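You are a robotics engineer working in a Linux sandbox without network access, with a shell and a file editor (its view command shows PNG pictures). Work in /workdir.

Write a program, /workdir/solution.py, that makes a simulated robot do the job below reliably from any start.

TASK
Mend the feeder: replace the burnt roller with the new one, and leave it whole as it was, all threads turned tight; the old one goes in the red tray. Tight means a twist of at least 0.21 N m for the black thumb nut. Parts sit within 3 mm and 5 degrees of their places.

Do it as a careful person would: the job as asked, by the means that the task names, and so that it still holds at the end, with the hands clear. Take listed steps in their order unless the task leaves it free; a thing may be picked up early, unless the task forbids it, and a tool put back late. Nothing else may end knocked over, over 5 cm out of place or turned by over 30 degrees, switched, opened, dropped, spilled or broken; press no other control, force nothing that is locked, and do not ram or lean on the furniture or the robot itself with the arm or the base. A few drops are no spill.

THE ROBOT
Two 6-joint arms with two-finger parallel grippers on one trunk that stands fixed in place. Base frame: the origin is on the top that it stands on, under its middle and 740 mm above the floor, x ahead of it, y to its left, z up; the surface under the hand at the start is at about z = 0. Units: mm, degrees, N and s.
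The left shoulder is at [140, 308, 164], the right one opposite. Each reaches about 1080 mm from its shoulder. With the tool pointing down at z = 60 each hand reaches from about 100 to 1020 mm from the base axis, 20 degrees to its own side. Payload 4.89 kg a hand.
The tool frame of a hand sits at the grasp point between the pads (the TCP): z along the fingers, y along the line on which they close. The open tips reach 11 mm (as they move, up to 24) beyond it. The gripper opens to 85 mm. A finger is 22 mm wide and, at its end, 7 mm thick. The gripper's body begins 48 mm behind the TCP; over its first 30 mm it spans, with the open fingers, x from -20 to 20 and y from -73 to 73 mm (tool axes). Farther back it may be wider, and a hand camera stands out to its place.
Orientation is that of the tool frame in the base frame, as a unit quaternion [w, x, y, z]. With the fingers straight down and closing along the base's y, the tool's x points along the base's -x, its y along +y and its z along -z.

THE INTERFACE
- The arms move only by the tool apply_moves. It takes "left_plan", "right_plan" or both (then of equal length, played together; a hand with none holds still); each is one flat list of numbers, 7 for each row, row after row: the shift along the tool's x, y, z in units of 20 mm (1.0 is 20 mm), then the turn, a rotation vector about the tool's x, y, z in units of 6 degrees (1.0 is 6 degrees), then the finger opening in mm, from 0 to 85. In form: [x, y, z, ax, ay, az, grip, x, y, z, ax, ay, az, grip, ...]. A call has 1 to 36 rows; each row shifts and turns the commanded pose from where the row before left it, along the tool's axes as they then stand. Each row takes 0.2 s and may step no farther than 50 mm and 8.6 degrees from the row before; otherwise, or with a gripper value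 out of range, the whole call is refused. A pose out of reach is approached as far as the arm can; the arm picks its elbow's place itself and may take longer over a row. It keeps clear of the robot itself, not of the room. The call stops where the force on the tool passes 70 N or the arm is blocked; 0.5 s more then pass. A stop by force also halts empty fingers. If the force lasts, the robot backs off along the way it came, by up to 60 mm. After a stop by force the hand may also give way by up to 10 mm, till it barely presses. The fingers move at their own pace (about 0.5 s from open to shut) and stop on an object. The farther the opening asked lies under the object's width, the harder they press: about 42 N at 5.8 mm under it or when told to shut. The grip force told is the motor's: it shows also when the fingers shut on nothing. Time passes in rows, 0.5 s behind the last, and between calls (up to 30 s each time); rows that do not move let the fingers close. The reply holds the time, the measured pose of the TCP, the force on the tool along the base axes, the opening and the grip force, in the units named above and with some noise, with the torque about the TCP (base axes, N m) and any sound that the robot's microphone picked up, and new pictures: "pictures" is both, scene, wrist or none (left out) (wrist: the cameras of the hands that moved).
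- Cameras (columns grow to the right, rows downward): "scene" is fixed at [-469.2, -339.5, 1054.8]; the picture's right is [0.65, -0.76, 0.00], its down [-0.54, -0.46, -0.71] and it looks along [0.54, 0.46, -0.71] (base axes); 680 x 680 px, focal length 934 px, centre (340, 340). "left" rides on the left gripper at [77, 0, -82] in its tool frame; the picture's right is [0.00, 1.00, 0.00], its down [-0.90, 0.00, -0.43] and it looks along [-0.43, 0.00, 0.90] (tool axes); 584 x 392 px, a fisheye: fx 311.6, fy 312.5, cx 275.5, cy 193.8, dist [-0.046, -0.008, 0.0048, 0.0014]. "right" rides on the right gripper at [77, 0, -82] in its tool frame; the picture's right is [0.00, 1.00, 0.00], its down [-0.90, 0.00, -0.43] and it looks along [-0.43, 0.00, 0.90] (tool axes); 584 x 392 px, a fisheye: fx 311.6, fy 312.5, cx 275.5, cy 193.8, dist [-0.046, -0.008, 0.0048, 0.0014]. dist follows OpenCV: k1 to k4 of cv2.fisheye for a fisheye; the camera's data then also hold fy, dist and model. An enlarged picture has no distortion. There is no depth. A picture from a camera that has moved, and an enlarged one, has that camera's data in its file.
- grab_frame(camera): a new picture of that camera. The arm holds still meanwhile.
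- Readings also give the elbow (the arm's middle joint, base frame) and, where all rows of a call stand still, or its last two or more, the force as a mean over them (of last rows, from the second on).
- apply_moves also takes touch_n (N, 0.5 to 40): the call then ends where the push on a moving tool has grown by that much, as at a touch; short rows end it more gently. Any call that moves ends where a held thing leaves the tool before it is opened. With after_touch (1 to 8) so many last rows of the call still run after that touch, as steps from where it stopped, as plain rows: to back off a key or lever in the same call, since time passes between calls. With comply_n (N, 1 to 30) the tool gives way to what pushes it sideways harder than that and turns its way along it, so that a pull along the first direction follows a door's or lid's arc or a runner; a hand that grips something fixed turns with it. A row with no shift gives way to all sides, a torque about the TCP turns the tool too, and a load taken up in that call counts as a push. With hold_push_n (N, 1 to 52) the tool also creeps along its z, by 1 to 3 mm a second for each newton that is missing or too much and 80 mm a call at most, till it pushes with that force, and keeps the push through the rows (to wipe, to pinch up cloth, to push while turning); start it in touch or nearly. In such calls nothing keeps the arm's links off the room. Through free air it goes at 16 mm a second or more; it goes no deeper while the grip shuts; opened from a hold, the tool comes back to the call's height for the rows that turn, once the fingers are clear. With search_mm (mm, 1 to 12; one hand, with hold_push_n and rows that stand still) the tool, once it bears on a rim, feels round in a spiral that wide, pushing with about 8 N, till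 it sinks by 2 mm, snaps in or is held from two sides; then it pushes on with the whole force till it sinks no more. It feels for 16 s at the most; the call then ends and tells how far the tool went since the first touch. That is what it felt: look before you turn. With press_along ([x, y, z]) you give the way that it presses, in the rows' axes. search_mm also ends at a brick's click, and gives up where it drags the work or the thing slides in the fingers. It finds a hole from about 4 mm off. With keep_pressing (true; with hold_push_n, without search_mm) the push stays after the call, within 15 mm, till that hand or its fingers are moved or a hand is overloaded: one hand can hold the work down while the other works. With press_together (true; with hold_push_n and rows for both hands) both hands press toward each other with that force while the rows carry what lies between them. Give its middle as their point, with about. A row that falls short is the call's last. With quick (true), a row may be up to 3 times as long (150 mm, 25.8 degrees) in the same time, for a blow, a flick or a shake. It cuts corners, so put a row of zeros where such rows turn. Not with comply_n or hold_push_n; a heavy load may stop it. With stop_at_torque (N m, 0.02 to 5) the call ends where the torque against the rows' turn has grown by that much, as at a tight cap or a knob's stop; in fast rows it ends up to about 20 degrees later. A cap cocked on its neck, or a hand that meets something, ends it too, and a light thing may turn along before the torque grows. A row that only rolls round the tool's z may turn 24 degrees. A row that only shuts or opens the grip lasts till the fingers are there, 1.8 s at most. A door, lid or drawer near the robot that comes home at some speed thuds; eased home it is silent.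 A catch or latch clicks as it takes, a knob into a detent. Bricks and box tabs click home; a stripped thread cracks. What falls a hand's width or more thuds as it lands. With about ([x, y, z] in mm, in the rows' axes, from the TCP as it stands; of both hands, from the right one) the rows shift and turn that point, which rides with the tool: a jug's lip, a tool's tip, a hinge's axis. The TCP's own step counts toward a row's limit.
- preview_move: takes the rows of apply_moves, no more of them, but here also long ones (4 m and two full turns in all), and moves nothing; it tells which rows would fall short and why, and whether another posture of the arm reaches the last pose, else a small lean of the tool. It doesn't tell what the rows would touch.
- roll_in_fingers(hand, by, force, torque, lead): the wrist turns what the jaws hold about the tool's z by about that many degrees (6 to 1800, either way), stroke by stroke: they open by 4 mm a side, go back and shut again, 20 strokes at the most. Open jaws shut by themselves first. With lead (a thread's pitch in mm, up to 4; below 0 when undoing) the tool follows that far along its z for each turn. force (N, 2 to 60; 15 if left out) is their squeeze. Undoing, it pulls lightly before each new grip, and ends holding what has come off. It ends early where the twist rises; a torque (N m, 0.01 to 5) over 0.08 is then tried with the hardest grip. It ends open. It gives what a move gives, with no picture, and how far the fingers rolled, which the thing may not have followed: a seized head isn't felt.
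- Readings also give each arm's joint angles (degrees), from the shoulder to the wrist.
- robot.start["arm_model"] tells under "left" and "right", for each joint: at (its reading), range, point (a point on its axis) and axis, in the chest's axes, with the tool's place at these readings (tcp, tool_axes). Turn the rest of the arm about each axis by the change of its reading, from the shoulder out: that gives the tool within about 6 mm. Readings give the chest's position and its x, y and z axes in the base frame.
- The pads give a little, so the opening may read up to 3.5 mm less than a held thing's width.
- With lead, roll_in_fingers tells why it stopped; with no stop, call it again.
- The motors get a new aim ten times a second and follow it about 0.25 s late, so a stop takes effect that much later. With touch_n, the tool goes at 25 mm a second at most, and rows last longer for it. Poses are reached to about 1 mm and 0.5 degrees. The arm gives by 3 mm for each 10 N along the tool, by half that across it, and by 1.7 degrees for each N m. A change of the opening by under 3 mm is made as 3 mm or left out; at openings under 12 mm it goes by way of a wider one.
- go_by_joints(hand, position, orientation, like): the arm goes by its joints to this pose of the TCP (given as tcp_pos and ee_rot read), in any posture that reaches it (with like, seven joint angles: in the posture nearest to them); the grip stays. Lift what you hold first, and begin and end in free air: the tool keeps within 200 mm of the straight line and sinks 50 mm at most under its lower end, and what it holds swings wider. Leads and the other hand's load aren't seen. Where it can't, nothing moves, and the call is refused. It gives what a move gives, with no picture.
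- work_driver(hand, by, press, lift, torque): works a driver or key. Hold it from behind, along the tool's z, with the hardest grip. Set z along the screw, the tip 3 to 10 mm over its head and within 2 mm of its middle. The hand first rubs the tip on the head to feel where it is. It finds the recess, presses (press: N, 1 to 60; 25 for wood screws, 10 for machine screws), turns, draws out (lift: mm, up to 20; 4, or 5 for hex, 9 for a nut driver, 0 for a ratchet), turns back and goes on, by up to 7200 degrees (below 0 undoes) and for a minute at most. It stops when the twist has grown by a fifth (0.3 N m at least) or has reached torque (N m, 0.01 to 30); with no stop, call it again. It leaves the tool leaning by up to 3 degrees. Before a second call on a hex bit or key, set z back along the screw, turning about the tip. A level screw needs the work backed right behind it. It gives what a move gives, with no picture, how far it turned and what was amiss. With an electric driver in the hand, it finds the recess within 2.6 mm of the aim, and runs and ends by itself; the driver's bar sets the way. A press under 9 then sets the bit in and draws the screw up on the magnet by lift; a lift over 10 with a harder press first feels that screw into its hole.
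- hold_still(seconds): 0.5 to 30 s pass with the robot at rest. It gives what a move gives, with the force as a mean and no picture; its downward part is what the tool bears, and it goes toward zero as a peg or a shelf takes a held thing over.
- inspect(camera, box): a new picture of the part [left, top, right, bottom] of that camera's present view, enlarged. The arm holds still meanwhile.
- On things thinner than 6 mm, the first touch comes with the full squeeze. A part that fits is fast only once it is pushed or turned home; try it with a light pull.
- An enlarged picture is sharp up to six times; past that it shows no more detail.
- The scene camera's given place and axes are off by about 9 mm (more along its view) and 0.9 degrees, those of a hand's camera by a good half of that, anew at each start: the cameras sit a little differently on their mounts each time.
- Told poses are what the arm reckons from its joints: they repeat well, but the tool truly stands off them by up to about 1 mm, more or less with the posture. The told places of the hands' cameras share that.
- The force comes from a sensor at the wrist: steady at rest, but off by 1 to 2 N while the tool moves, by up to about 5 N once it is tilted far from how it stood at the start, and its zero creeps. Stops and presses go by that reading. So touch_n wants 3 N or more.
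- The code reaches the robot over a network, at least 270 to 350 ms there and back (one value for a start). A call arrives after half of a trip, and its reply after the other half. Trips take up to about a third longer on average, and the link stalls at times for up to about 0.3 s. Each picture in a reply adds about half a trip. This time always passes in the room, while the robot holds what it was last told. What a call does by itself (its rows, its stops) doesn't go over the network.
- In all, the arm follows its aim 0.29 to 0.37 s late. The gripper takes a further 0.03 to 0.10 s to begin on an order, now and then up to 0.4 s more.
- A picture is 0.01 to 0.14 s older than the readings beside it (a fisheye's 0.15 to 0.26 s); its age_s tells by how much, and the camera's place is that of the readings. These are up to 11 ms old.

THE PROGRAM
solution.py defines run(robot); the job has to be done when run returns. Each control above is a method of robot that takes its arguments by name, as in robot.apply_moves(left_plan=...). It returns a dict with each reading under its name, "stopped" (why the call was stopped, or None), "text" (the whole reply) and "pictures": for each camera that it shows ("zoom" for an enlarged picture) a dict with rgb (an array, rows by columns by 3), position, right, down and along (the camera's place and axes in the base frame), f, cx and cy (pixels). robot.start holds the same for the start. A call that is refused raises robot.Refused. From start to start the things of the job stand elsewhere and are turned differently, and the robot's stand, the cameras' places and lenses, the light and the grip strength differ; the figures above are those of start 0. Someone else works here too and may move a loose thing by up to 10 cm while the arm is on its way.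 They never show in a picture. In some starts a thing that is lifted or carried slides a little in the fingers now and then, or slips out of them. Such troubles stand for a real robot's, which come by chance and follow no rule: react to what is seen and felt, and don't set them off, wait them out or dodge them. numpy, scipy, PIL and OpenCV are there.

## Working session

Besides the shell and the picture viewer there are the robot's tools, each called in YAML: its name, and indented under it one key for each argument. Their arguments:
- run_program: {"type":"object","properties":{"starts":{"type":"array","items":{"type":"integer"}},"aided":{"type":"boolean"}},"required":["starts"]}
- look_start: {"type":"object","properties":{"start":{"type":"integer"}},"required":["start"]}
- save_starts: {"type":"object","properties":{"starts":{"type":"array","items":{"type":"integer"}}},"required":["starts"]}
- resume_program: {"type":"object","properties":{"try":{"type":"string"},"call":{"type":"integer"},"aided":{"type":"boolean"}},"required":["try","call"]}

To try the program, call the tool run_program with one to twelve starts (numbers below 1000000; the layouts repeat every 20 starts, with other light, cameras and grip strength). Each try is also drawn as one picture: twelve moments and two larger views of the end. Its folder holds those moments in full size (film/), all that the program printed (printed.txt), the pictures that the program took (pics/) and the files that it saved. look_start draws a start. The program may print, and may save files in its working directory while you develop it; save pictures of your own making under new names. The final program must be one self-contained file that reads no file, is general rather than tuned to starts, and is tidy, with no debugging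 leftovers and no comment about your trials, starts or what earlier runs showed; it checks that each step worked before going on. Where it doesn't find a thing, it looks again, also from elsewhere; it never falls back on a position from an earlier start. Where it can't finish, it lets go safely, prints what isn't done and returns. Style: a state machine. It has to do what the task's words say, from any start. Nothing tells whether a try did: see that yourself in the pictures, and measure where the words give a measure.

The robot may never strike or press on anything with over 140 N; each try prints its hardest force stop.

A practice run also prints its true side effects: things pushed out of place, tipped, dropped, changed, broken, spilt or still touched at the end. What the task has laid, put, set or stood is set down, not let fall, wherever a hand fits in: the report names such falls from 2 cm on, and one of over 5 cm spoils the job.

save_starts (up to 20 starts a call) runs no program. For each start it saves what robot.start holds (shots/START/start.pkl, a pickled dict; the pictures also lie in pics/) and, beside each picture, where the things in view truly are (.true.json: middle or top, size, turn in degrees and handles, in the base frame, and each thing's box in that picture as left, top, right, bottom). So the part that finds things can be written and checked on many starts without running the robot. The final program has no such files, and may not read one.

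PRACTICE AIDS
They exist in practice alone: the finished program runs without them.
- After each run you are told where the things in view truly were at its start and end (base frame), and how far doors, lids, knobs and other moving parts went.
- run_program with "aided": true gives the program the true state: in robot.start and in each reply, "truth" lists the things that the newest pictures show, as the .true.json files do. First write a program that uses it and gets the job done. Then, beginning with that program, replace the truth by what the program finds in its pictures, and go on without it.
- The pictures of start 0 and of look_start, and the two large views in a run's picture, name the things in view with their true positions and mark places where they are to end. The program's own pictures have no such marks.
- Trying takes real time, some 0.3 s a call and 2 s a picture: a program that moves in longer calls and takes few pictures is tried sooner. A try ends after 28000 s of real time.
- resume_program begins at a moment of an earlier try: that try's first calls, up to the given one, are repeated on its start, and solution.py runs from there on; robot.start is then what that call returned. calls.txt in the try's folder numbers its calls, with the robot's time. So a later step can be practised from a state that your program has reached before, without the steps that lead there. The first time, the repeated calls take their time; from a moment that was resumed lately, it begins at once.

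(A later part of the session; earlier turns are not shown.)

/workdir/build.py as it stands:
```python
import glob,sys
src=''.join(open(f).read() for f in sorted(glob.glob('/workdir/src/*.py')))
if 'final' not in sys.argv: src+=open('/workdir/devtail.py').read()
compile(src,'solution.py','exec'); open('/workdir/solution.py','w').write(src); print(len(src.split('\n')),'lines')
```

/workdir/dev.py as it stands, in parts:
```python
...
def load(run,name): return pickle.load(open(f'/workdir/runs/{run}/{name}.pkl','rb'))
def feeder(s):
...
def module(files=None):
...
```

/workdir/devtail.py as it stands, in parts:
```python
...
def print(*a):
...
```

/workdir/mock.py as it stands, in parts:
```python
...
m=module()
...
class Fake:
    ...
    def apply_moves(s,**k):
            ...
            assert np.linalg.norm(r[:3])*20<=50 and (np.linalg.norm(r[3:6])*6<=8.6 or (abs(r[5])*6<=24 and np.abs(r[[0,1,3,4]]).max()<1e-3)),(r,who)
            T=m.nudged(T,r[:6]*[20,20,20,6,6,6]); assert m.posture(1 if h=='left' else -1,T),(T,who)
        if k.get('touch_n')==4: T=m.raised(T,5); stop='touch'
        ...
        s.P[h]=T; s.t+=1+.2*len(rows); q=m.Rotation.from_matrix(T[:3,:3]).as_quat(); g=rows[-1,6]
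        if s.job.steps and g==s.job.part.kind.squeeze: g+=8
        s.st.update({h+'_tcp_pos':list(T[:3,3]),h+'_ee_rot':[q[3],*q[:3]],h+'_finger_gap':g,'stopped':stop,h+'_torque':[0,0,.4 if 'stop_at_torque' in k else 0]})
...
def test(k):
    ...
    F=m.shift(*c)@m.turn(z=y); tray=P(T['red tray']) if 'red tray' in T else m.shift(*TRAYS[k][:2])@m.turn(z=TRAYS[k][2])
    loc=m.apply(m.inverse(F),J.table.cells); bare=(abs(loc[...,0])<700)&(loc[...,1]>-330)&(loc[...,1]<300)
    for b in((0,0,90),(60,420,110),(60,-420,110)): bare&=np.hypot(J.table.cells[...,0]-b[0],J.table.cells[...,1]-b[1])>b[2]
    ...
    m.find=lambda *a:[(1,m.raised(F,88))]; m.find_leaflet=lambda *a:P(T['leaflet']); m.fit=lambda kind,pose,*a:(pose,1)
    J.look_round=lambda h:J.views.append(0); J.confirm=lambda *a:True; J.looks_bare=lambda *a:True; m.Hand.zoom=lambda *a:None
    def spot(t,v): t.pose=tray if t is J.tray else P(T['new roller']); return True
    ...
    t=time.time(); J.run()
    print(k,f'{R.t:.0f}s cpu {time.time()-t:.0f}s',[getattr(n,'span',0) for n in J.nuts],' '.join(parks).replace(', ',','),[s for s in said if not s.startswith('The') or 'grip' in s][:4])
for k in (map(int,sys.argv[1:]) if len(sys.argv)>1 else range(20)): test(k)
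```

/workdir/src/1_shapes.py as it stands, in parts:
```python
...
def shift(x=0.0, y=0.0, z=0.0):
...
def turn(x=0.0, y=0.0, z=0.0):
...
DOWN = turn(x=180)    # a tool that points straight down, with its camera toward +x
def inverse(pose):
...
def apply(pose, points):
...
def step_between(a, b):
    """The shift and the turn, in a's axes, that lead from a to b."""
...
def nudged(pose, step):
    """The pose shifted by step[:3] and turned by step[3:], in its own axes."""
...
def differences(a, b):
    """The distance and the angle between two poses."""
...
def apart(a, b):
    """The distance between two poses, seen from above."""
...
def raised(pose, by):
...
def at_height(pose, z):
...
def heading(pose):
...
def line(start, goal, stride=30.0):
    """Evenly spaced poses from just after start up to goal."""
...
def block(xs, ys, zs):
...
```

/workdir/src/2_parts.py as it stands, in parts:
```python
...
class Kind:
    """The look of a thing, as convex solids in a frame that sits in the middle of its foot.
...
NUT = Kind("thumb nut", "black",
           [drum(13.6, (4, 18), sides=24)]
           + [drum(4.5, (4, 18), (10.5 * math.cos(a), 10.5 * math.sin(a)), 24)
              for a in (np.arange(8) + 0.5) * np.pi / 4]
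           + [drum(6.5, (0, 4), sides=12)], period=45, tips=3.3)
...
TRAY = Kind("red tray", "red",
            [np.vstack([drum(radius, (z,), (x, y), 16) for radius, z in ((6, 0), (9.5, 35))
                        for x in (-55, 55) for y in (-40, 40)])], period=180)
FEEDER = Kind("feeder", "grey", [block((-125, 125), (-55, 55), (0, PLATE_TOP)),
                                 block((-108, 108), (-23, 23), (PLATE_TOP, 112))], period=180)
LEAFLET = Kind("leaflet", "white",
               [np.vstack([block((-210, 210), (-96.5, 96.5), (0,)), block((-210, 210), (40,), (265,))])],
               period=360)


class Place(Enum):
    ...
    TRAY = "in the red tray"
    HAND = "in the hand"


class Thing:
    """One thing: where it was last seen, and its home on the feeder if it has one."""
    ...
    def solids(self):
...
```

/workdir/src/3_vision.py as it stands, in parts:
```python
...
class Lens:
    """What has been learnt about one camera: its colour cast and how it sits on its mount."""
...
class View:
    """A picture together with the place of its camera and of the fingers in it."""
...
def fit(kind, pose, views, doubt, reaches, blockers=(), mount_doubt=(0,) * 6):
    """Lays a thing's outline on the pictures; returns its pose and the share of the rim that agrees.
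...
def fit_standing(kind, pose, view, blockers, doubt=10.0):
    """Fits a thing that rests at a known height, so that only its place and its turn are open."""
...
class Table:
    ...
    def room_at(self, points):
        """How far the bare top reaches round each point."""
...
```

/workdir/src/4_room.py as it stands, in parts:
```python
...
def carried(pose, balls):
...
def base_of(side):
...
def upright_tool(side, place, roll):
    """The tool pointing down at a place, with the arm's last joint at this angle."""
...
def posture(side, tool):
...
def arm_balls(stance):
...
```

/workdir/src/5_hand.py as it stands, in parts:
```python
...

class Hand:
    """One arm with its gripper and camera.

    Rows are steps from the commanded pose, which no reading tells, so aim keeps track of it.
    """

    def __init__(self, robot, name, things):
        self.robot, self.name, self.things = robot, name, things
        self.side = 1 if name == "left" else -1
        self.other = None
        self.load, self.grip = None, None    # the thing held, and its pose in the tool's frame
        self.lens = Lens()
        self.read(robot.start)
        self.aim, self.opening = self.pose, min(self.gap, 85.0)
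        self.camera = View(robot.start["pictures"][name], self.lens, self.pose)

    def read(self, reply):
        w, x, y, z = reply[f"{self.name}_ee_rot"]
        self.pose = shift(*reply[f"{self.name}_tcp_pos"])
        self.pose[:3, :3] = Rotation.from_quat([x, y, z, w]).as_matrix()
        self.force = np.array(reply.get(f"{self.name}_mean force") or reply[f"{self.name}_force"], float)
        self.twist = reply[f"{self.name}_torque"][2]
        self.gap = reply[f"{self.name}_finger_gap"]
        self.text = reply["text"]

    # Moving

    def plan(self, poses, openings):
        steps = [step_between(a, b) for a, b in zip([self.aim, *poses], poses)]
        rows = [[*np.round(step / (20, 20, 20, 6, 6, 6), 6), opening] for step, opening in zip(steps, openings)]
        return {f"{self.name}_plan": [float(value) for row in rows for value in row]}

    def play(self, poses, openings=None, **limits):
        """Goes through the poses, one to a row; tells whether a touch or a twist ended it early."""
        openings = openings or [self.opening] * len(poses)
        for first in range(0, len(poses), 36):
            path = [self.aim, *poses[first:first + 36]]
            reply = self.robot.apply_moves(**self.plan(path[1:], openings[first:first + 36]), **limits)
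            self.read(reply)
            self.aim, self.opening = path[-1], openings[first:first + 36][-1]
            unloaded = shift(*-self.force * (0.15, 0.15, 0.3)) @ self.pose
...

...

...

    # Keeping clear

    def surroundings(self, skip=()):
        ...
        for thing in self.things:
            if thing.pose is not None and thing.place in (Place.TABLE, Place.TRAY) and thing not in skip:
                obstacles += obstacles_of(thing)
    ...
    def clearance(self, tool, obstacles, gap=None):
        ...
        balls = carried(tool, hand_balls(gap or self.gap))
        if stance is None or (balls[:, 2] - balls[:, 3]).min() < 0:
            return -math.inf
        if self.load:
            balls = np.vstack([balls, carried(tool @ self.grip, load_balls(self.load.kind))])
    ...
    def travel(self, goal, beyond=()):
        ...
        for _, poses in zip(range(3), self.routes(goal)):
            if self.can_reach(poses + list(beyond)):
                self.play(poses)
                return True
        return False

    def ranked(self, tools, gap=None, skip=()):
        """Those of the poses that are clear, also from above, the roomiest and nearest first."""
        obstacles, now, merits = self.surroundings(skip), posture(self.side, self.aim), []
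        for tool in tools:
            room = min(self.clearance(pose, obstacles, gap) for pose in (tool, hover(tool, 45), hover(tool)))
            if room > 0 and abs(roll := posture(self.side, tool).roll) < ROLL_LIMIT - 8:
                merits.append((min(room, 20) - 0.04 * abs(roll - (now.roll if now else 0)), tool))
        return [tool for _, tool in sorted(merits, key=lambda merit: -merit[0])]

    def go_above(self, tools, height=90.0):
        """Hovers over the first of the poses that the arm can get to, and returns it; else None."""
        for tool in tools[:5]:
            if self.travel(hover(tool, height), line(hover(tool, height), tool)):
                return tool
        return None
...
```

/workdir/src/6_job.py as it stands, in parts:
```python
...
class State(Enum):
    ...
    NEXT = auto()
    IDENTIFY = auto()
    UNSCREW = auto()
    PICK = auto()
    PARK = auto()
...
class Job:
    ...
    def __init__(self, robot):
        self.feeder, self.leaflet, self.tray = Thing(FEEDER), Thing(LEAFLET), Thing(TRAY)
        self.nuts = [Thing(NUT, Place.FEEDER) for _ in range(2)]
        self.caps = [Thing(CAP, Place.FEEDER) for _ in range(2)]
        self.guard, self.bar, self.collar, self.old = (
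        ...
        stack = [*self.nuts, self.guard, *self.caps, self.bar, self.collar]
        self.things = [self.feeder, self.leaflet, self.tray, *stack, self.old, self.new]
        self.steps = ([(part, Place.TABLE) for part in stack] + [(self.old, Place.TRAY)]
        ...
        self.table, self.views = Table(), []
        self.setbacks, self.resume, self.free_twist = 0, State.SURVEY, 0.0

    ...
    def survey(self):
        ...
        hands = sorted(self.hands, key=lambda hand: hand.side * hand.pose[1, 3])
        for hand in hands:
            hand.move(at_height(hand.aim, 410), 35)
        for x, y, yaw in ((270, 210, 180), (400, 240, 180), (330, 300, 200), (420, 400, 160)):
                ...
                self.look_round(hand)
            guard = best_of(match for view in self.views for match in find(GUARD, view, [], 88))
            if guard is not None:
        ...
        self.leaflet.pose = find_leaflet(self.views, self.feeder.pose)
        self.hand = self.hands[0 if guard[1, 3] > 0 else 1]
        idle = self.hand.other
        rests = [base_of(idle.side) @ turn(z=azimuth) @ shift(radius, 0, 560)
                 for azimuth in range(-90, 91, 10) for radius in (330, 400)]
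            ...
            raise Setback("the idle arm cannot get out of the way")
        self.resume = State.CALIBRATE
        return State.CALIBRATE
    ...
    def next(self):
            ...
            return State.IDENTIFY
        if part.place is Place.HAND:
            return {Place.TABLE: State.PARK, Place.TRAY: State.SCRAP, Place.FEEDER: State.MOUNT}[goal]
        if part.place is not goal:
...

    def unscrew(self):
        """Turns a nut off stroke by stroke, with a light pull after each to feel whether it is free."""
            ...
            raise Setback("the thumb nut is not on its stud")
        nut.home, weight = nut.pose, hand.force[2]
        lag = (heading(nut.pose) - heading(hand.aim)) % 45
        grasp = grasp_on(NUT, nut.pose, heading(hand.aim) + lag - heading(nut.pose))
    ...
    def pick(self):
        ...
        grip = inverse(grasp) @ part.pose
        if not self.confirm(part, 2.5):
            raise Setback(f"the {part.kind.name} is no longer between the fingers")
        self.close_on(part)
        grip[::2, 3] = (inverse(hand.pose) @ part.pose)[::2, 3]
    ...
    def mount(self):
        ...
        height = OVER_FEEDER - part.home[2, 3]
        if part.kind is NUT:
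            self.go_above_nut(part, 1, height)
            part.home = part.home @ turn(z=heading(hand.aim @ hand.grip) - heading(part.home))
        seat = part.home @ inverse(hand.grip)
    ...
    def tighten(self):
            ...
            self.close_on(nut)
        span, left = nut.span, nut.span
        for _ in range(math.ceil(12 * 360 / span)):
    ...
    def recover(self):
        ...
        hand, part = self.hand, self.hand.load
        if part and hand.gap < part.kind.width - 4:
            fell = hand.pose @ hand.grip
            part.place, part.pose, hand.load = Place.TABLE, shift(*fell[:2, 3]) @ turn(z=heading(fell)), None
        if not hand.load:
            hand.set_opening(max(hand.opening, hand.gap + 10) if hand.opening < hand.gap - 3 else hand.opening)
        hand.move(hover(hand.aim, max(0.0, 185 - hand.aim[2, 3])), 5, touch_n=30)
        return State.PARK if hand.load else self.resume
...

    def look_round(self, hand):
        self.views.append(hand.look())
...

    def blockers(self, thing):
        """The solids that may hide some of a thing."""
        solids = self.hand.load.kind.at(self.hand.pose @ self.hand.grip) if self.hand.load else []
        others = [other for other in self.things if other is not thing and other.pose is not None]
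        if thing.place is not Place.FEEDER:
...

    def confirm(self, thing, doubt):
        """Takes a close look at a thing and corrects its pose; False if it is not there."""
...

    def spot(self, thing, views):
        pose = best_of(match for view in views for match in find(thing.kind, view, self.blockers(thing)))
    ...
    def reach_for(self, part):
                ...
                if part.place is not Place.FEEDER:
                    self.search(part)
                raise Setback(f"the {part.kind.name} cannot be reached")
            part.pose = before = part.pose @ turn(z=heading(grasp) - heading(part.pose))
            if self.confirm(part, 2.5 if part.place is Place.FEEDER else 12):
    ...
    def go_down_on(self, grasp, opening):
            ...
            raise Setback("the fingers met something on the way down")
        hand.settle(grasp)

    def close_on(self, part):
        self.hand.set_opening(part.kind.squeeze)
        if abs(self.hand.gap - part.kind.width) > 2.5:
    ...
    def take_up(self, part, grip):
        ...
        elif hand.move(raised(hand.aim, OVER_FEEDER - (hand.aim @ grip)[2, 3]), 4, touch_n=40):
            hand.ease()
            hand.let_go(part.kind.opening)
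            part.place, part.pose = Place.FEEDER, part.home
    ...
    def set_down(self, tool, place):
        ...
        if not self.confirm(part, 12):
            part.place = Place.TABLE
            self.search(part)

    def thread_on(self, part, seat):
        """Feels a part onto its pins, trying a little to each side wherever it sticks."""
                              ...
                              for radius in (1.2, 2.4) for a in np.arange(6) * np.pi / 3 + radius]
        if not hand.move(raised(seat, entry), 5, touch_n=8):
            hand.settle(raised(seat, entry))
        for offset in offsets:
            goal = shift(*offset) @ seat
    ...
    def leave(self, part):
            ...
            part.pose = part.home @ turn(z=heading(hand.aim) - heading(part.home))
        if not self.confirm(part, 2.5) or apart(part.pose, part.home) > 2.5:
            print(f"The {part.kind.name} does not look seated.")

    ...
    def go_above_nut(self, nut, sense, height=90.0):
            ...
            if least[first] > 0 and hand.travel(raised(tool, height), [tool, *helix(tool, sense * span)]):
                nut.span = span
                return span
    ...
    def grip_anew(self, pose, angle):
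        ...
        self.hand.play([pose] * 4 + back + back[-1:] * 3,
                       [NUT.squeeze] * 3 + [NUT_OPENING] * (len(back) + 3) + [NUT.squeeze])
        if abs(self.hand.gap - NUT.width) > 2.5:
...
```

```bash
cd /workdir && python3 - <<'EOF'
def sub(f, a, b, n=1):
    s=open(f).read(); assert s.count(a)>=1, (f,a[:60]); 
    if n==1: assert s.count(a)==1,(f,a[:60],s.count(a))
    open(f,'w').write(s.replace(a,b))
def between(f,a,b,new):
    s=open(f).read(); i=s.index(a); j=s.index(b,i); open(f,'w').write(s[:i]+new+s[j:])
P='src/2_parts.py'; V='src/3_vision.py'; R='src/4_room.py'; H='src/5_hand.py'; J='src/6_job.py'
sub(P,'''               period=360)
''','''               period=360)
WALL = Kind("wall", "white", [block((-2000, 2000), (0, 200), (-700, 2000))], period=360)
''')
sub(P,'''    HAND = "in the hand"
''','''    HAND = "in the hand"
    LOST = "somewhere else"
    ROOM = "part of the room"
''')
between(H,'class Hand:','    # Keeping clear','''class Hand:
    """One arm with its gripper and camera.

    Rows are steps from the commanded pose, which no reading tells. So aim keeps track of it by
    dead reckoning, and a Kalman filter, with doubt as its covariance, trims it by the readings.
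    """

    SCATTER = np.diag(np.repeat([0.45, 0.25], 3) ** 2)    # of the tool about the commanded pose

    def __init__(self, robot, name, things):
        self.robot, self.name, self.things = robot, name, things
        self.side = 1 if name == "left" else -1
        self.other = None
        self.load, self.grip = None, None    # the thing held, and its pose in the tool's frame
        self.barred = []                     # poses at which the arm has met something unseen
        self.lens = Lens()
        self.read(robot.start)
        self.aim, self.doubt, self.opening = self.pose, self.SCATTER, min(self.gap, 85.0)
        self.camera = View(robot.start["pictures"][name], self.lens, self.pose)

    def read(self, reply):
        w, x, y, z = reply[f"{self.name}_ee_rot"]
        self.pose = shift(*reply[f"{self.name}_tcp_pos"])
        self.pose[:3, :3] = Rotation.from_quat([x, y, z, w]).as_matrix()
        self.force = np.array(reply.get(f"{self.name}_mean force") or reply[f"{self.name}_force"], float)
        self.twist = reply[f"{self.name}_torque"][2]
        self.gap = reply[f"{self.name}_finger_gap"]

    def has_lost_load(self):
        return self.load is not None and self.gap < self.load.kind.width - 4

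    # Moving

    def plan(self, poses, openings):
        steps = [step_between(a, b) for a, b in zip([self.aim, *poses], poses)]
        rows = [[*np.round(step / (20, 20, 20, 6, 6, 6), 6), opening] for step, opening in zip(steps, openings)]
        return {f"{self.name}_plan": [float(value) for row in rows for value in row]}

    def advance(self, aim):
        change = inverse(aim) @ self.aim
        spin, lever = change[:3, :3], np.radians(change[:3, 3])
        carry = np.block([[spin, np.cross(lever, spin.T).T], [0 * spin, spin]])
        self.aim, self.doubt = aim, carry @ self.doubt @ carry.T

    def trim(self):
        gain = self.doubt @ inverse(self.doubt + self.SCATTER)
        self.aim = nudged(self.aim, gain @ step_between(self.aim, self.pose))
        self.doubt = self.doubt - gain @ self.doubt

    def play(self, poses, openings=None, **limits):
        """Goes through the poses, one to a row; tells whether a touch or a twist ended it early."""
        openings = openings or [self.opening] * len(poses)
        for first in range(0, len(poses), 36):
            path, grips = [self.aim, *poses[first:first + 36]], openings[first:first + 36]
            reply = self.robot.apply_moves(**self.plan(path[1:], grips), **limits)
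            self.read(reply)
            stopped, self.opening = reply["stopped"], grips[-1]
            if stopped:
                rows = [(a, step_between(a, b)) for a, b in zip(path, path[1:])]
                reached, step = min(((nudged(a, step * share), step) for a, step in rows
                                     for share in np.linspace(0, 1, 12)),
                                    key=lambda place: differences(place[0], self.pose).sum())
                self.advance(reached)
                self.doubt = self.doubt + np.outer(step, step) / (step @ step + 1e-6)
            else:
                self.advance(path[-1])
            astray = differences(self.aim, self.pose).max() > 7 + 3 * math.sqrt(self.doubt.trace())
            if astray or "measured" in (stopped or ""):
                self.aim, self.doubt = self.pose, self.SCATTER
            if self.has_lost_load():
                raise Setback(f"the {self.load.kind.name} slipped out of the fingers")
            if astray or (stopped and not limits):
                raise Setback(f"the {self.name} arm did not get there: {stopped or 'it fell short'}")
            if stopped:
                return True
        return False

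    def move(self, goal, stride=20.0, **limits):
        return self.play(line(self.aim, goal, stride), **limits)

    def set_opening(self, opening):
        self.play([self.aim], [min(opening, 85.0)])

    def let_go(self, opening):
        self.load = None
        self.set_opening(opening)

''')
sub(H,'''thing.place in (Place.TABLE, Place.TRAY) and thing not in skip''','''thing.place in (Place.TABLE, Place.TRAY, Place.ROOM) and thing not in skip''')
sub(H,'''        if stance is None or (balls[:, 2] - balls[:, 3]).min() < 0:
            return -math.inf
''','''        if (stance is None or (balls[:, 2] - balls[:, 3]).min() < 0
                or any(differences(tool, pose).max() < 25 for pose in self.barred)):
            return -math.inf
''')
sub(H,'''            if self.can_reach(poses + list(beyond)):
                self.play(poses)
                return True
        return False
''','''            if self.can_reach(poses + list(beyond)):
                trail = [self.aim, *poses]
                try:
                    self.play(poses)
                except Setback:
                    if not self.has_lost_load():
                        self.back_off(trail)
                    raise
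                self.trim()
                return True
        return False

    def back_off(self, trail):
        """Returns a few rows along the way it came, and shuns the place where it was stopped."""
        self.barred.append(self.aim)
        reached = int(np.argmin([differences(pose, self.aim).sum() for pose in trail]))
        way = [self.aim, *trail[max(0, reached - 4):max(1, reached)][::-1]]
        self.play([pose for a, b in zip(way, way[1:]) for pose in line(a, b)])
''')
# job
sub(J,'''    IDENTIFY = auto()
''','''    IDENTIFY = auto()
    LOCATE = auto()
''')
sub(J,'''        self.feeder, self.leaflet, self.tray = Thing(FEEDER), Thing(LEAFLET), Thing(TRAY)
''','''        self.feeder, self.leaflet, self.tray = Thing(FEEDER), Thing(LEAFLET), Thing(TRAY)
        self.wall = Thing(WALL, Place.ROOM)
''')
sub(J,'[self.feeder, self.leaflet, self.tray, *stack','[self.feeder, self.leaflet, self.wall, self.tray, *stack')
sub(J,'''self.setbacks, self.resume, self.free_twist = 0, State.SURVEY, 0.0''','''self.setbacks, self.resume = 0, State.SURVEY
        self.stroke, self.free_twist = 0, 0.0    # the room for turning a nut, and the twist with none''')
between(J,'''        for hand in hands:
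            hand.move(at_height(hand.aim, 410), 35)''','''            guard = best_of(''','''        stances = [posture(hand.side, hand.aim) for hand in hands]
        for hand in hands:
            hand.move(at_height(hand.aim, 410), 35)
        for yaw, tilt in ((180, 25), (180, 0), (240, 10), (120, 10)):
            for hand in hands:
                hand.travel(shift(270, hand.side * 210, 410) @ turn(z=hand.side * yaw) @ DOWN @ turn(y=tilt))
                stances.append(posture(hand.side, hand.aim))
                self.look_round(hand)
''')
sub(J,'''        self.hand = self.hands[0 if guard[1, 3] > 0 else 1]
''','''        self.place_wall(stances)
        self.hand = self.hands[0 if guard[1, 3] > 0 else 1]
''')
sub(J,'''    def look_round(self, hand):''','''    def place_wall(self, stances):
        """Takes the room to end just behind the farthest that has been seen bare or an arm has been."""
        back = inverse(self.feeder.pose)
        arms = carried(back, np.vstack([arm_balls(stance) for stance in stances if stance]))
        top = apply(back, self.table.cells[self.table.room_at(self.table.cells) > 20])
        self.wall.pose = self.feeder.pose @ shift(y=np.append(top[:, 1], arms[:, 1] + arms[:, 3]).max() + 5)

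    def look_round(self, hand):''')
sub(J,'''        if part.place is Place.HAND:
''','''        if part.place is Place.LOST:
            return State.LOCATE
        if part.place is Place.HAND:
''')
sub(J,'''    def unscrew(self):''','''    def locate(self):
        """Looks for a part that has fallen or been moved: on its own pins, then round about."""
        hand, part = self.hand, self.part
        hand.set_opening(85)
        if apart(part.pose, part.home) < 80 and self.sits_on_pins(part):
            part.place = Place.FEEDER
        else:
            self.search(part)
            part.place = Place.TABLE
        print(f"Found the {part.kind.name} {part.place.value}.")
        return State.NEXT

    def unscrew(self):''')
sub(J,'''        nut.home, weight = nut.pose, hand.force[2]
''','''        nut.home, weight = at_height(nut.pose, nut.home[2, 3]), hand.force[2]
''')
sub(J,'''        if not self.confirm(part, 2.5):
            raise Setback(f"the {part.kind.name} is no longer between the fingers")
''','''        if self.sight(part, 2.5) is None:
            raise Setback(f"the {part.kind.name} is no longer between the fingers")
''')
between(J,'    def confirm(self','    def spot(','''    def sight(self, thing, doubt):
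        """Takes a close look at a thing and returns its pose; None if it is not there."""
        view = self.hand.zoom(thing.solids(), doubt + 4)
        pose, support = fit_standing(thing.kind, thing.pose, view, self.blockers(thing), doubt)
        return pose if support > 0.5 else None

    def confirm(self, thing, doubt):
        pose = self.sight(thing, doubt)
        if pose is not None:
            thing.pose = pose
        return pose is not None

    def sits_on_pins(self, part):
        """Looks whether a part is at its home, or held up a little over it, and corrects its pose."""
        hand, seated = self.hand, Thing(part.kind, Place.FEEDER)
        seated.pose = part.home
        if apart(hand.aim, part.home) > 5 or hand.aim[2, 3] > part.home[2, 3] + 160:
            tools = [grasp_on(part.kind, raised(part.home, 10), yaw) for yaw in (0, 180)]
            hand.go_above(hand.ranked(tools, skip=[self.feeder]))
        view = hand.zoom(seated.solids(), 14)
        doubt = (0.4, 0.4, 4, 0, 0, 10 if part.kind.period else 0)
        seeds = [raised(part.home, z) @ turn(z=yaw) for z in (0, 6) for yaw in (range(0, 45, 15) if part.kind is NUT else [0])]
        pose, support = max((fit(part.kind, seed, [view], doubt, (3, 2, 1.5, 1, 0.7), self.blockers(seated, part))
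                             for seed in seeds), key=lambda result: result[1])
        if support > 0.5:
            part.pose = pose
        return support > 0.5

''')
sub(J,'''    def blockers(self, thing):''','''    def blockers(self, thing, same=None):''')
sub(J,'''if other is not thing and other.pose is not None]''','''if other not in (thing, same) and other.pose is not None]''')
sub(J,'''            part.place, part.pose, hand.load = Place.TABLE, shift(*fell[:2, 3]) @ turn(z=heading(fell)), None
        if not hand.load:
            hand.set_opening(max(hand.opening, hand.gap + 10) if hand.opening < hand.gap - 3 else hand.opening)
''','''            part.place, part.pose, hand.load = Place.LOST, shift(*fell[:2, 3]) @ turn(z=heading(fell)), None
        elif not part and hand.opening < hand.gap - 3:
            hand.set_opening(hand.gap + 10)
''')
sub(J,'''        if part and hand.gap < part.kind.width - 4:''','''        if hand.has_lost_load():''')
sub(J,'''        hand.settle(grasp)
''','')
sub(J,'''self.hand.set_opening(part.kind.squeeze)''','''self.hand.set_opening(0)''')
sub(J,'''[NUT.squeeze] * 3 + [NUT_OPENING] * (len(back) + 3) + [NUT.squeeze])''','''[0] * 3 + [NUT_OPENING] * (len(back) + 3) + [0])''')
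sub(J,'''            hand.ease()
''','')
sub(J,'''        hand.ease()
''','',2)
sub(J,'''            part.place = Place.TABLE
            self.search(part)

    def thread_on''','''            part.place = Place.LOST

    def thread_on''')
sub(J,'''        if not hand.move(raised(seat, entry), 5, touch_n=8):
            hand.settle(raised(seat, entry))
''','''        hand.move(raised(seat, entry), 5, touch_n=8)
''')
sub(J,'''        if not self.confirm(part, 2.5) or apart(part.pose, part.home) > 2.5:
''','''        if not self.sits_on_pins(part) or differences(part.pose, part.home)[0] > 2:
''')
sub(J,'''        if part.kind is NUT:
            part.pose = part.home @ turn(z=heading(hand.aim) - heading(part.home))
''','')
sub(J,'nut.span = span','self.stroke = span')
sub(J,'span, left = nut.span, nut.span','span, left = self.stroke, self.stroke')
sub(J,'''            else:
                self.search(part)
        raise Setback(f"the {part.kind.name} is not where it was seen")''','''            else:
                break
        part.place = Place.LOST
        raise Setback(f"the {part.kind.name} is not where it was seen")''')
sub('mock.py',"if s.job.steps and g==s.job.part.kind.squeeze: g+=8","if s.job.steps and g==0: g=s.job.part.kind.width")
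sub('mock.py',"J.confirm=lambda *a:True;","J.confirm=J.sits_on_pins=lambda *a:True; J.sight=lambda t,d:t.pose;")
sub('mock.py',"[getattr(n,'span',0) for n in J.nuts]","f'wall {m.apply(m.inverse(F),J.wall.pose[:3,3])[1]:.0f} arm {R.far:.0f} rest {np.int32(J.hand.other.aim[:2,3])}'")
sub('mock.py',"assert m.posture(1 if h=='left' else -1,T),(T,who)","st=m.posture(1 if h=='left' else -1,T); assert st,(T,who); b=m.carried(m.inverse(s.F),m.arm_balls(st)); s.far=max(s.far,(b[:,1]+b[:,3]).max())")
sub('mock.py',"    loc=m.apply(","    R.F=F; R.far=0; loc=m.apply(")
EOF
grep -n "ease\|settle\|squeeze\|\.text" src/*.py; python3 build.py; for k in "0 1 2 3 4" "5 6 7 8 9" "10 11 12 13 14" "15 16 17 18 19"; do python3 mock.py $k > /tmp/mock_${k%% *}.txt 2>&1 & done; wait; cat /tmp/mock_0.txt /tmp/mock_5.txt /tmp/mock_10.txt /tmp/mock_15.txt | cut -c1-250; nproc
```

```text
1587 lines
0 578s cpu 34s wall 285 arm 253 rest [ 370 -307] nut[-50,110] nut[89,-110] guard[250,89] cap[-190,109] cap[190,9] bar[-270,50] collar[-110,129] roller[226,-112] roller[111,-193]tilt10 []
1 560s cpu 31s wall 511 arm 508 rest [172 109] nut[39,121] nut[-31,107] guard[279,-118] cap[110,107] cap[-116,107] bar[-243,-217] collar[-186,64] roller[223,41] []
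2 552s cpu 28s wall 511 arm 506 rest [172 109] nut[-4,121] nut[94,135] guard[-216,-34] cap[208,-5] cap[193,93] bar[278,-76] collar[-173,121] roller[99,-140] []
3 543s cpu 22s wall 285 arm 260 rest [ 460 -420] nut[9,-150] nut[-9,130] guard[189,149] cap[69,-109] cap[-70,109] bar[289,49] collar[-250,69] roller[248,-110] []
4 541s cpu 19s wall 351 arm 346 rest [390 420] nut[-10,-149] nut[-29,110] guard[-210,-10] cap[-70,-110] cap[-110,109] bar[229,130] collar[-130,-110] roller[204,0] []
5 550s cpu 33s wall 285 arm 263 rest [370 307] nut[-9,110] nut[-110,-129] guard[-210,-9] cap[70,109] cap[-89,130] bar[-330,9] collar[-150,129] roller[269,45] []
6 547s cpu 31s wall 511 arm 506 rest [172 109] nut[11,121] nut[-73,121] guard[166,107] cap[-144,107] cap[180,8] bar[308,163] collar[-201,78] roller[221,-100] []
7 558s cpu 29s wall 511 arm 506 rest [172 109] nut[10,107] nut[-60,121] guard[208,135] cap[-145,121] cap[-230,121] bar[208,-203] collar[-244,-62] roller[215,-69] []
8 548s cpu 22s wall 511 arm 506 rest [172 109] nut[10,107] nut[-74,107] guard[278,-19] cap[94,107] cap[-187,107] bar[-258,93] collar[179,-5] roller[135,-138] []
9 580s cpu 22s wall 511 arm 506 rest [172 109] nut[11,121] nut[-59,107] guard[180,121] cap[-186,93] cap[180,36] bar[-215,-161] collar[-130,121] roller[216,-86] roller[265,40]tilt10 []
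10 547s cpu 32s wall 350 arm 345 rest [370 532] nut[10,130] nut[-89,150] guard[-210,-10] cap[90,-130] cap[110,129] bar[-169,-169] collar[209,130] roller[229,-23] []
11 545s cpu 32s wall 285 arm 205 rest [390 419] nut[-10,-149] nut[-109,150] guard[-210,-10] cap[89,130] cap[-69,-109] bar[270,129] collar[-129,-109] roller[249,-15] []
12 542s cpu 27s wall 511 arm 506 rest [172 109] nut[-3,135] nut[-116,135] guard[180,93] cap[-59,107] cap[-186,93] bar[-229,-203] collar[180,-20] roller[255,-96] []
13 539s cpu 23s wall 322 arm 317 rest [ 370 -532] nut[-9,150] nut[90,130] guard[-210,9] cap[-109,150] cap[-109,-129] bar[170,-130] collar[-69,-189] roller[264,25] []
14 554s cpu 21s wall 511 arm 506 rest [172 109] nut[10,107] nut[80,121] guard[208,-203] cap[193,93] cap[-173,64] bar[349,78] collar[165,149] roller[222,-50] []
15 532s cpu 31s wall 363 arm 358 rest [ 370 -532] nut[10,150] nut[-30,-129] guard[-169,150] cap[-49,110] cap[50,-110] bar[190,129] collar[70,110] roller[180,-120] []
16 532s cpu 26s wall 347 arm 342 rest [ 370 -532] nut[-9,150] nut[-30,-129] guard[170,149] cap[50,110] cap[30,-110] bar[-169,190] collar[-69,110] roller[160,-120] []
17 554s cpu 29s wall 351 arm 346 rest [370 307] nut[-29,110] nut[-90,-129] guard[-210,10] cap[-109,110] cap[-109,-209] bar[-289,130] collar[-149,-149] roller[252,0] []
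18 70s cpu 4s wall 511 arm 506 rest [269 209]  ['Setback in SURVEY: the idle arm cannot get out of the way.', 'Setback in SURVEY: the idle arm cannot get out of the way.', 'Setback in SURVEY: the idle arm cannot get out of the way.', 'Setback in SURV
19 543s cpu 23s wall 340 arm 335 rest [370 532] nut[10,130] nut[29,-130] guard[-210,-10] cap[-89,130] cap[90,109] bar[-209,190] collar[110,-130] roller[250,0] []
2
```

```bash
cd /workdir && python3 - <<'EOF'
def sub(f, a, b, n=1):
    s=open(f).read(); assert s.count(a)>=1, (f,a[:60]); 
    if n==1: assert s.count(a)==1,(f,a[:60],s.count(a))
    open(f,'w').write(s.replace(a,b))
def between(f,a,b,new):
    s=open(f).read(); i=s.index(a); j=s.index(b,i); open(f,'w').write(s[:i]+new+s[j:])
J='src/6_job.py'
between(J,'''        idle = self.hand.other
''','''        self.resume = State.CALIBRATE''','''        self.rest(self.hand.other)
''')
sub(J,'''    def look_round(self, hand):''','''    def rest(self, hand):
        """Moves an arm high up over the table and as far from the feeder as there is room for."""
        obstacles = hand.surroundings()
        rests = [upright_tool(hand.side, base_of(hand.side) @ turn(z=azimuth) @ shift(radius, 0, 560), 0)
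                 for azimuth in range(-90, 91, 5) for radius in (290, 340, 400)]
        rests = [rest for rest in rests if hand.clearance(rest, obstacles) > 3]
        rests.sort(key=lambda rest: -min(self.table.room_at(rest[:3, 3]), 120) - min(apart(rest, self.feeder.pose), 600))
        if not any(hand.travel(rest) for rest in rests[:8]):
            raise Setback("the idle arm cannot get out of the way")

    def look_round(self, hand):''')
EOF
python3 build.py; for k in "0 1 4 5 9" "10 13 16 18 19"; do python3 mock.py $k > /tmp/mock_${k%% *}.txt 2>&1 & done; wait; cat /tmp/mock_0.txt /tmp/mock_10.txt | cut -c1-250
```

```text
1592 lines
0 578s cpu 16s wall 285 arm 253 rest [ 388 -332] nut[-50,110] nut[89,-110] guard[250,89] cap[-190,109] cap[190,9] bar[-270,50] collar[-110,129] roller[226,-112] roller[111,-193]tilt10 []
1 559s cpu 15s wall 511 arm 508 rest [322 297] nut[39,121] nut[-31,107] guard[279,-118] cap[110,107] cap[-116,107] bar[-243,-217] collar[-186,64] roller[223,41] []
4 542s cpu 12s wall 351 arm 346 rest [459 420] nut[-10,-149] nut[-29,110] guard[-210,9] cap[-70,-110] cap[-110,109] bar[229,130] collar[-130,-110] roller[204,0] []
5 550s cpu 13s wall 285 arm 263 rest [388 332] nut[-9,110] nut[-110,-129] guard[-210,-9] cap[70,109] cap[-89,130] bar[-330,9] collar[-150,129] roller[269,45] []
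9 580s cpu 12s wall 511 arm 507 rest [322 297] nut[11,121] nut[-59,107] guard[180,121] cap[-186,93] cap[180,36] bar[-215,-161] collar[-130,121] roller[216,-86] roller[265,40]tilt10 []
10 547s cpu 14s wall 350 arm 345 rest [446 523] nut[10,130] nut[-89,150] guard[-210,-10] cap[90,-130] cap[110,129] bar[-169,-169] collar[209,130] roller[229,-23] []
13 541s cpu 13s wall 322 arm 317 rest [ 446 -523] nut[-9,150] nut[90,130] guard[-210,9] cap[-109,150] cap[-109,-129] bar[190,-170] collar[-69,-189] roller[264,25] []
16 532s cpu 14s wall 347 arm 342 rest [ 446 -523] nut[-9,150] nut[-30,-129] guard[170,149] cap[50,110] cap[30,-110] bar[-169,190] collar[-69,110] roller[160,-120] []
18 561s cpu 13s wall 511 arm 507 rest [322 297] nut[12,107] nut[-101,-147] guard[210,78] cap[-228,149] cap[-199,-189] bar[365,-48] collar[-129,-232] roller[167,-83] []
19 544s cpu 11s wall 340 arm 335 rest [446 523] nut[10,130] nut[29,-130] guard[-210,-10] cap[-89,130] cap[90,109] bar[-209,190] collar[110,-130] roller[250,0] []
```

```bash
cd /workdir && python3 - <<'EOF'
from dev import *
m=module(); c,y=feeder(18); F=m.shift(*c)@m.turn(z=y); print(c,y)
for T in [m.shift(387.9,215.1,541.3)@m.turn(z=170.6)@m.DOWN@m.turn(y=3.2), m.shift(386.3,213.6,430.8)@m.turn(z=170.6)@m.DOWN@m.turn(y=3.6), m.shift(270,210,410)@m.turn(z=180)@m.DOWN@m.turn(y=25), m.upright_tool(1,m.shift(322,297,560),0)]:
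    b=m.carried(m.inverse(F),m.arm_balls(m.posture(1,T))); print(np.round(b[:,1]+b[:,3]))
EOF
```

```text
[ 155.56349186 -127.27922061] -45.0
[260. 253. 247. 240. 234. 336. 373. 410. 447. 484. 520. 520. 467. 415.
 415. 469.]
[255. 244. 233. 222. 211. 313. 355. 396. 437. 479. 520. 520. 467. 414.
 414. 468.]
[252. 239. 227. 214. 202. 306. 346. 386. 426. 466. 506. 506. 453. 399.
 399. 447.]
[265. 243. 221. 198. 176. 258. 303. 349. 394. 440. 485. 485. 442. 399.
 399. 473.]
```

```bash
cd /workdir && sed -i 's/shift(270, hand.side \* 210, 410)/shift(260, hand.side * 200, 410)/' src/6_job.py && python3 build.py
```

```text
1592 lines
```

run_program:
  starts: [13,0,18,5]
  aided: true

```text
start 13: the program ran to its end; ended at 933 s after 403 calls; force stops 0; side effects: none; picture: runs/012_start13/film.png
truly, at the start (base frame, mm): metal drive roller middle [270.0, 72.0, 42.0], turned -90.0 degrees; new roller middle [141.0, 56.0, 24.0], turned 6.0 degrees; bridge bar middle [270.0, 50.0, 83.0], turned -90.0 degrees; orange guard middle [270.0, 50.0, 100.0], turned -90.0 degrees; black thumb nut middle [270.0, 142.0, 100.0], turned -90.0 degrees; black thumb nut middle [270.0, -42.0, 100.0], turned -90.0 degrees; burnt roller middle [270.0, 28.0, 42.0], turned -90.0 degrees; scrap top [296.0, -214.0, 4.0], turned -83.0 degrees; leaflet middle [603.0, -22.0, 133.0], turned -106.0 degrees; red tray middle [296.0, -214.0, 18.0], turned -83.0 degrees
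truly, at the end (base frame, mm): metal drive roller middle [270.0, 72.0, 42.0], turned -90.0 degrees; new roller middle [270.0, 28.0, 42.0], turned 63.0 degrees; brass collar middle [270.0, 72.0, 72.0], turned -90.0 degrees; brass collar middle [270.0, 27.0, 72.0], turned -90.0 degrees; bridge bar middle [270.0, 50.0, 83.0], turned -90.0 degrees; orange guard middle [270.0, 50.0, 100.0], turned -90.0 degrees; blue shaft cap middle [270.0, 72.0, 95.0], turned -90.0 degrees; blue shaft cap middle [270.0, 27.0, 95.0], turned -90.0 degrees; black thumb nut middle [420.0, 60.0, 9.0], turned -82.0 degrees; black thumb nut middle [270.0, -42.0, 100.0], turned -79.0 degrees; burnt roller middle [297.0, -214.0, 28.0], turned -144.0 degrees; scrap top [296.0, -214.0, 4.0], turned -83.0 degrees; leaflet middle [603.0, -22.0, 133.0], turned -106.0 degrees; red tray middle [296.0, -214.0, 18.0], turned -83.0 degrees
933s sim 1641s real; Setback in PICK: the thumb nut is no longer between the fingers. | Setback in PICK: the thumb nut is no longer between the fingers. | Setback in PICK: the thumb nut is no longer between the fingers. | Setback in PICK: the thumb nut is no longer between the fingers. | Setback in PICK: the thumb nut is no longer between the fingers. | Setback in PICK: the thumb nut is no longer between the fingers. | Setback in PICK: the thumb nut is no longer between the fingers. | Setback in PICK: the thumb nut is no longer between the fingers. | Setback in PICK: the thumb nut is no longer between the fingers.

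start 0: the program ran to its end; ended at 1035 s after 464 calls; force stops 0; side effects: none; picture: runs/012_start0/film.png
truly, at the start (base frame, mm): metal drive roller middle [270.0, 272.0, 42.0], turned -90.0 degrees; new roller middle [149.0, 281.0, 24.0], turned -16.0 degrees; bridge bar middle [270.0, 250.0, 83.0], turned -90.0 degrees; orange guard middle [270.0, 250.0, 100.0], turned -90.0 degrees; black thumb nut middle [270.0, 342.0, 100.0], turned -90.0 degrees; black thumb nut middle [270.0, 158.0, 100.0], turned -90.0 degrees; burnt roller middle [270.0, 228.0, 42.0], turned -90.0 degrees; scrap top [157.0, 23.0, 4.0], turned -60.0 degrees; leaflet middle [567.0, 368.0, 133.0], turned -107.0 degrees; red tray middle [157.0, 23.0, 18.0], turned -60.0 degrees
truly, at the end (base frame, mm): metal drive roller middle [270.0, 272.0, 42.0], turned -90.0 degrees; new roller middle [270.0, 227.0, 42.0], turned 154.0 degrees; brass collar middle [270.0, 228.0, 72.0], turned -90.0 degrees; bridge bar middle [270.0, 250.0, 83.0], turned -90.0 degrees; orange guard middle [271.0, 251.0, 100.0], turned -90.0 degrees; blue shaft cap middle [270.0, 227.0, 95.0], turned -90.0 degrees; black thumb nut middle [381.0, 300.0, 9.0], turned -113.0 degrees; black thumb nut middle [270.0, 158.0, 100.0], turned -96.0 degrees; burnt roller middle [158.0, 25.0, 28.0], turned -135.0 degrees; scrap top [157.0, 23.0, 4.0], turned -60.0 degrees; leaflet middle [567.0, 368.0, 133.0], turned -107.0 degrees
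1035s sim 1836s real; Setback in PARK: the thumb nut slipped out of the fingers. | Setback in PICK: the thumb nut is no longer between the fingers. | Setback in PICK: the thumb nut is no longer between the fingers. | Setback in PICK: the thumb nut is no longer between the fingers. | Setback in PICK: the thumb nut is no longer between the fingers. | Setback in PICK: the thumb nut is no longer between the fingers. | Setback in PICK: the thumb nut is no longer between the fingers. | Setback in PICK: the thumb nut is no longer between the fingers. | Setback in PICK: the thumb nut is no longer between the fingers. | Setback in PICK: the thumb nut is no longer between the fingers.

start 18: the program did not end by itself; ended at 13323 s after 11501 calls; force stops 0; side effects: fu burnt is still touched; picture: runs/012_start18/film.png
truly, at the start (base frame, mm): metal drive roller middle [140.0, -111.0, 42.0], turned -45.0 degrees; new roller middle [-28.0, -256.0, 24.0], turned 146.0 degrees; brass collar middle [140.0, -111.0, 72.0], turned -45.0 degrees; brass collar middle [171.0, -143.0, 72.0], turned -45.0 degrees; bridge bar middle [156.0, -127.0, 83.0], turned -45.0 degrees; orange guard middle [156.0, -127.0, 100.0], turned -45.0 degrees; blue shaft cap middle [140.0, -111.0, 95.0], turned -45.0 degrees; blue shaft cap middle [171.0, -143.0, 95.0], turned -45.0 degrees; black thumb nut middle [91.0, -62.0, 100.0], turned -45.0 degrees; black thumb nut middle [221.0, -192.0, 100.0], turned -45.0 degrees; burnt roller middle [171.0, -143.0, 42.0], turned -45.0 degrees; scrap top [237.0, -326.0, 4.0], turned -66.0 degrees; leaflet middle [408.0, 26.0, 133.0], turned -35.0 degrees
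truly, at the end (base frame, mm): metal drive roller middle [140.0, -111.0, 42.0], turned -45.0 degrees; new roller middle [-28.0, -256.0, 24.0], turned 146.0 degrees; brass collar middle [140.0, -111.0, 72.0], turned -45.0 degrees; brass collar middle [140.0, 120.0, 6.0], turned 135.0 degrees; bridge bar middle [-140.0, -100.0, 5.0], turned -75.0 degrees; orange guard middle [380.0, -239.0, 12.0], turned -75.0 degrees; black thumb nut middle [242.0, -60.0, 9.0], turned -30.0 degrees; black thumb nut middle [-20.0, -140.0, 9.0], turned -71.0 degrees; burnt roller middle [460.0, -201.0, 30.0], turned -90.0 degrees; scrap top [237.0, -326.0, 4.0], turned -66.0 degrees; leaflet middle [408.0, 26.0, 133.0], turned -35.0 degrees; red tray middle [237.0, -326.0, 18.0], turned -66.0 degrees

start 5: the program ran to its end; ended at 1049 s after 473 calls; force stops 0; side effects: none; picture: runs/012_start5/film.png
truly, at the start (base frame, mm): metal drive roller middle [270.0, -227.0, 42.0], turned -90.0 degrees; new roller middle [111.0, -231.0, 24.0], turned -135.0 degrees; bridge bar middle [270.0, -250.0, 83.0], turned -90.0 degrees; orange guard middle [270.0, -250.0, 100.0], turned -90.0 degrees; black thumb nut middle [270.0, -158.0, 100.0], turned -90.0 degrees; black thumb nut middle [270.0, -342.0, 100.0], turned -90.0 degrees; burnt roller middle [270.0, -272.0, 42.0], turned -90.0 degrees; scrap top [315.0, -520.0, 4.0], turned -63.0 degrees; leaflet middle [551.0, -289.0, 133.0], turned -102.0 degrees; red tray middle [315.0, -520.0, 18.0], turned -63.0 degrees
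truly, at the end (base frame, mm): metal drive roller middle [270.0, -227.0, 42.0], turned -90.0 degrees; new roller middle [270.0, -273.0, 42.0], turned 20.0 degrees; bridge bar middle [270.0, -250.0, 83.0], turned -90.0 degrees; orange guard middle [269.0, -250.0, 100.0], turned -90.0 degrees; black thumb nut middle [380.0, -241.0, 9.0], turned -128.0 degrees; black thumb nut middle [270.0, -342.0, 100.0], turned -94.0 degrees; burnt roller middle [312.0, -522.0, 28.0], turned -138.0 degrees; scrap top [315.0, -520.0, 4.0], turned -63.0 degrees; leaflet middle [551.0, -289.0, 133.0], turned -102.0 degrees; red tray middle [315.0, -520.0, 18.0], turned -63.0 degrees
1049s sim 1913s real; The cap has slid in the fingers; taking it anew. | Setback in PICK: the thumb nut is no longer between the fingers. | Setback in PICK: the thumb nut is no longer between the fingers. | Setback in PICK: the thumb nut is no longer between the fingers. | Setback in PICK: the thumb nut is no longer between the fingers. | Setback in PICK: the thumb nut is no longer between the fingers. | Setback in PICK: the thumb nut is no longer between the fingers. | Setback in PICK: the thumb nut is no longer between the fingers. | Setback in PICK: the thumb nut is no longer between the fingers. | Setback in PICK: the thumb nut is no longer between the fingers.
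```

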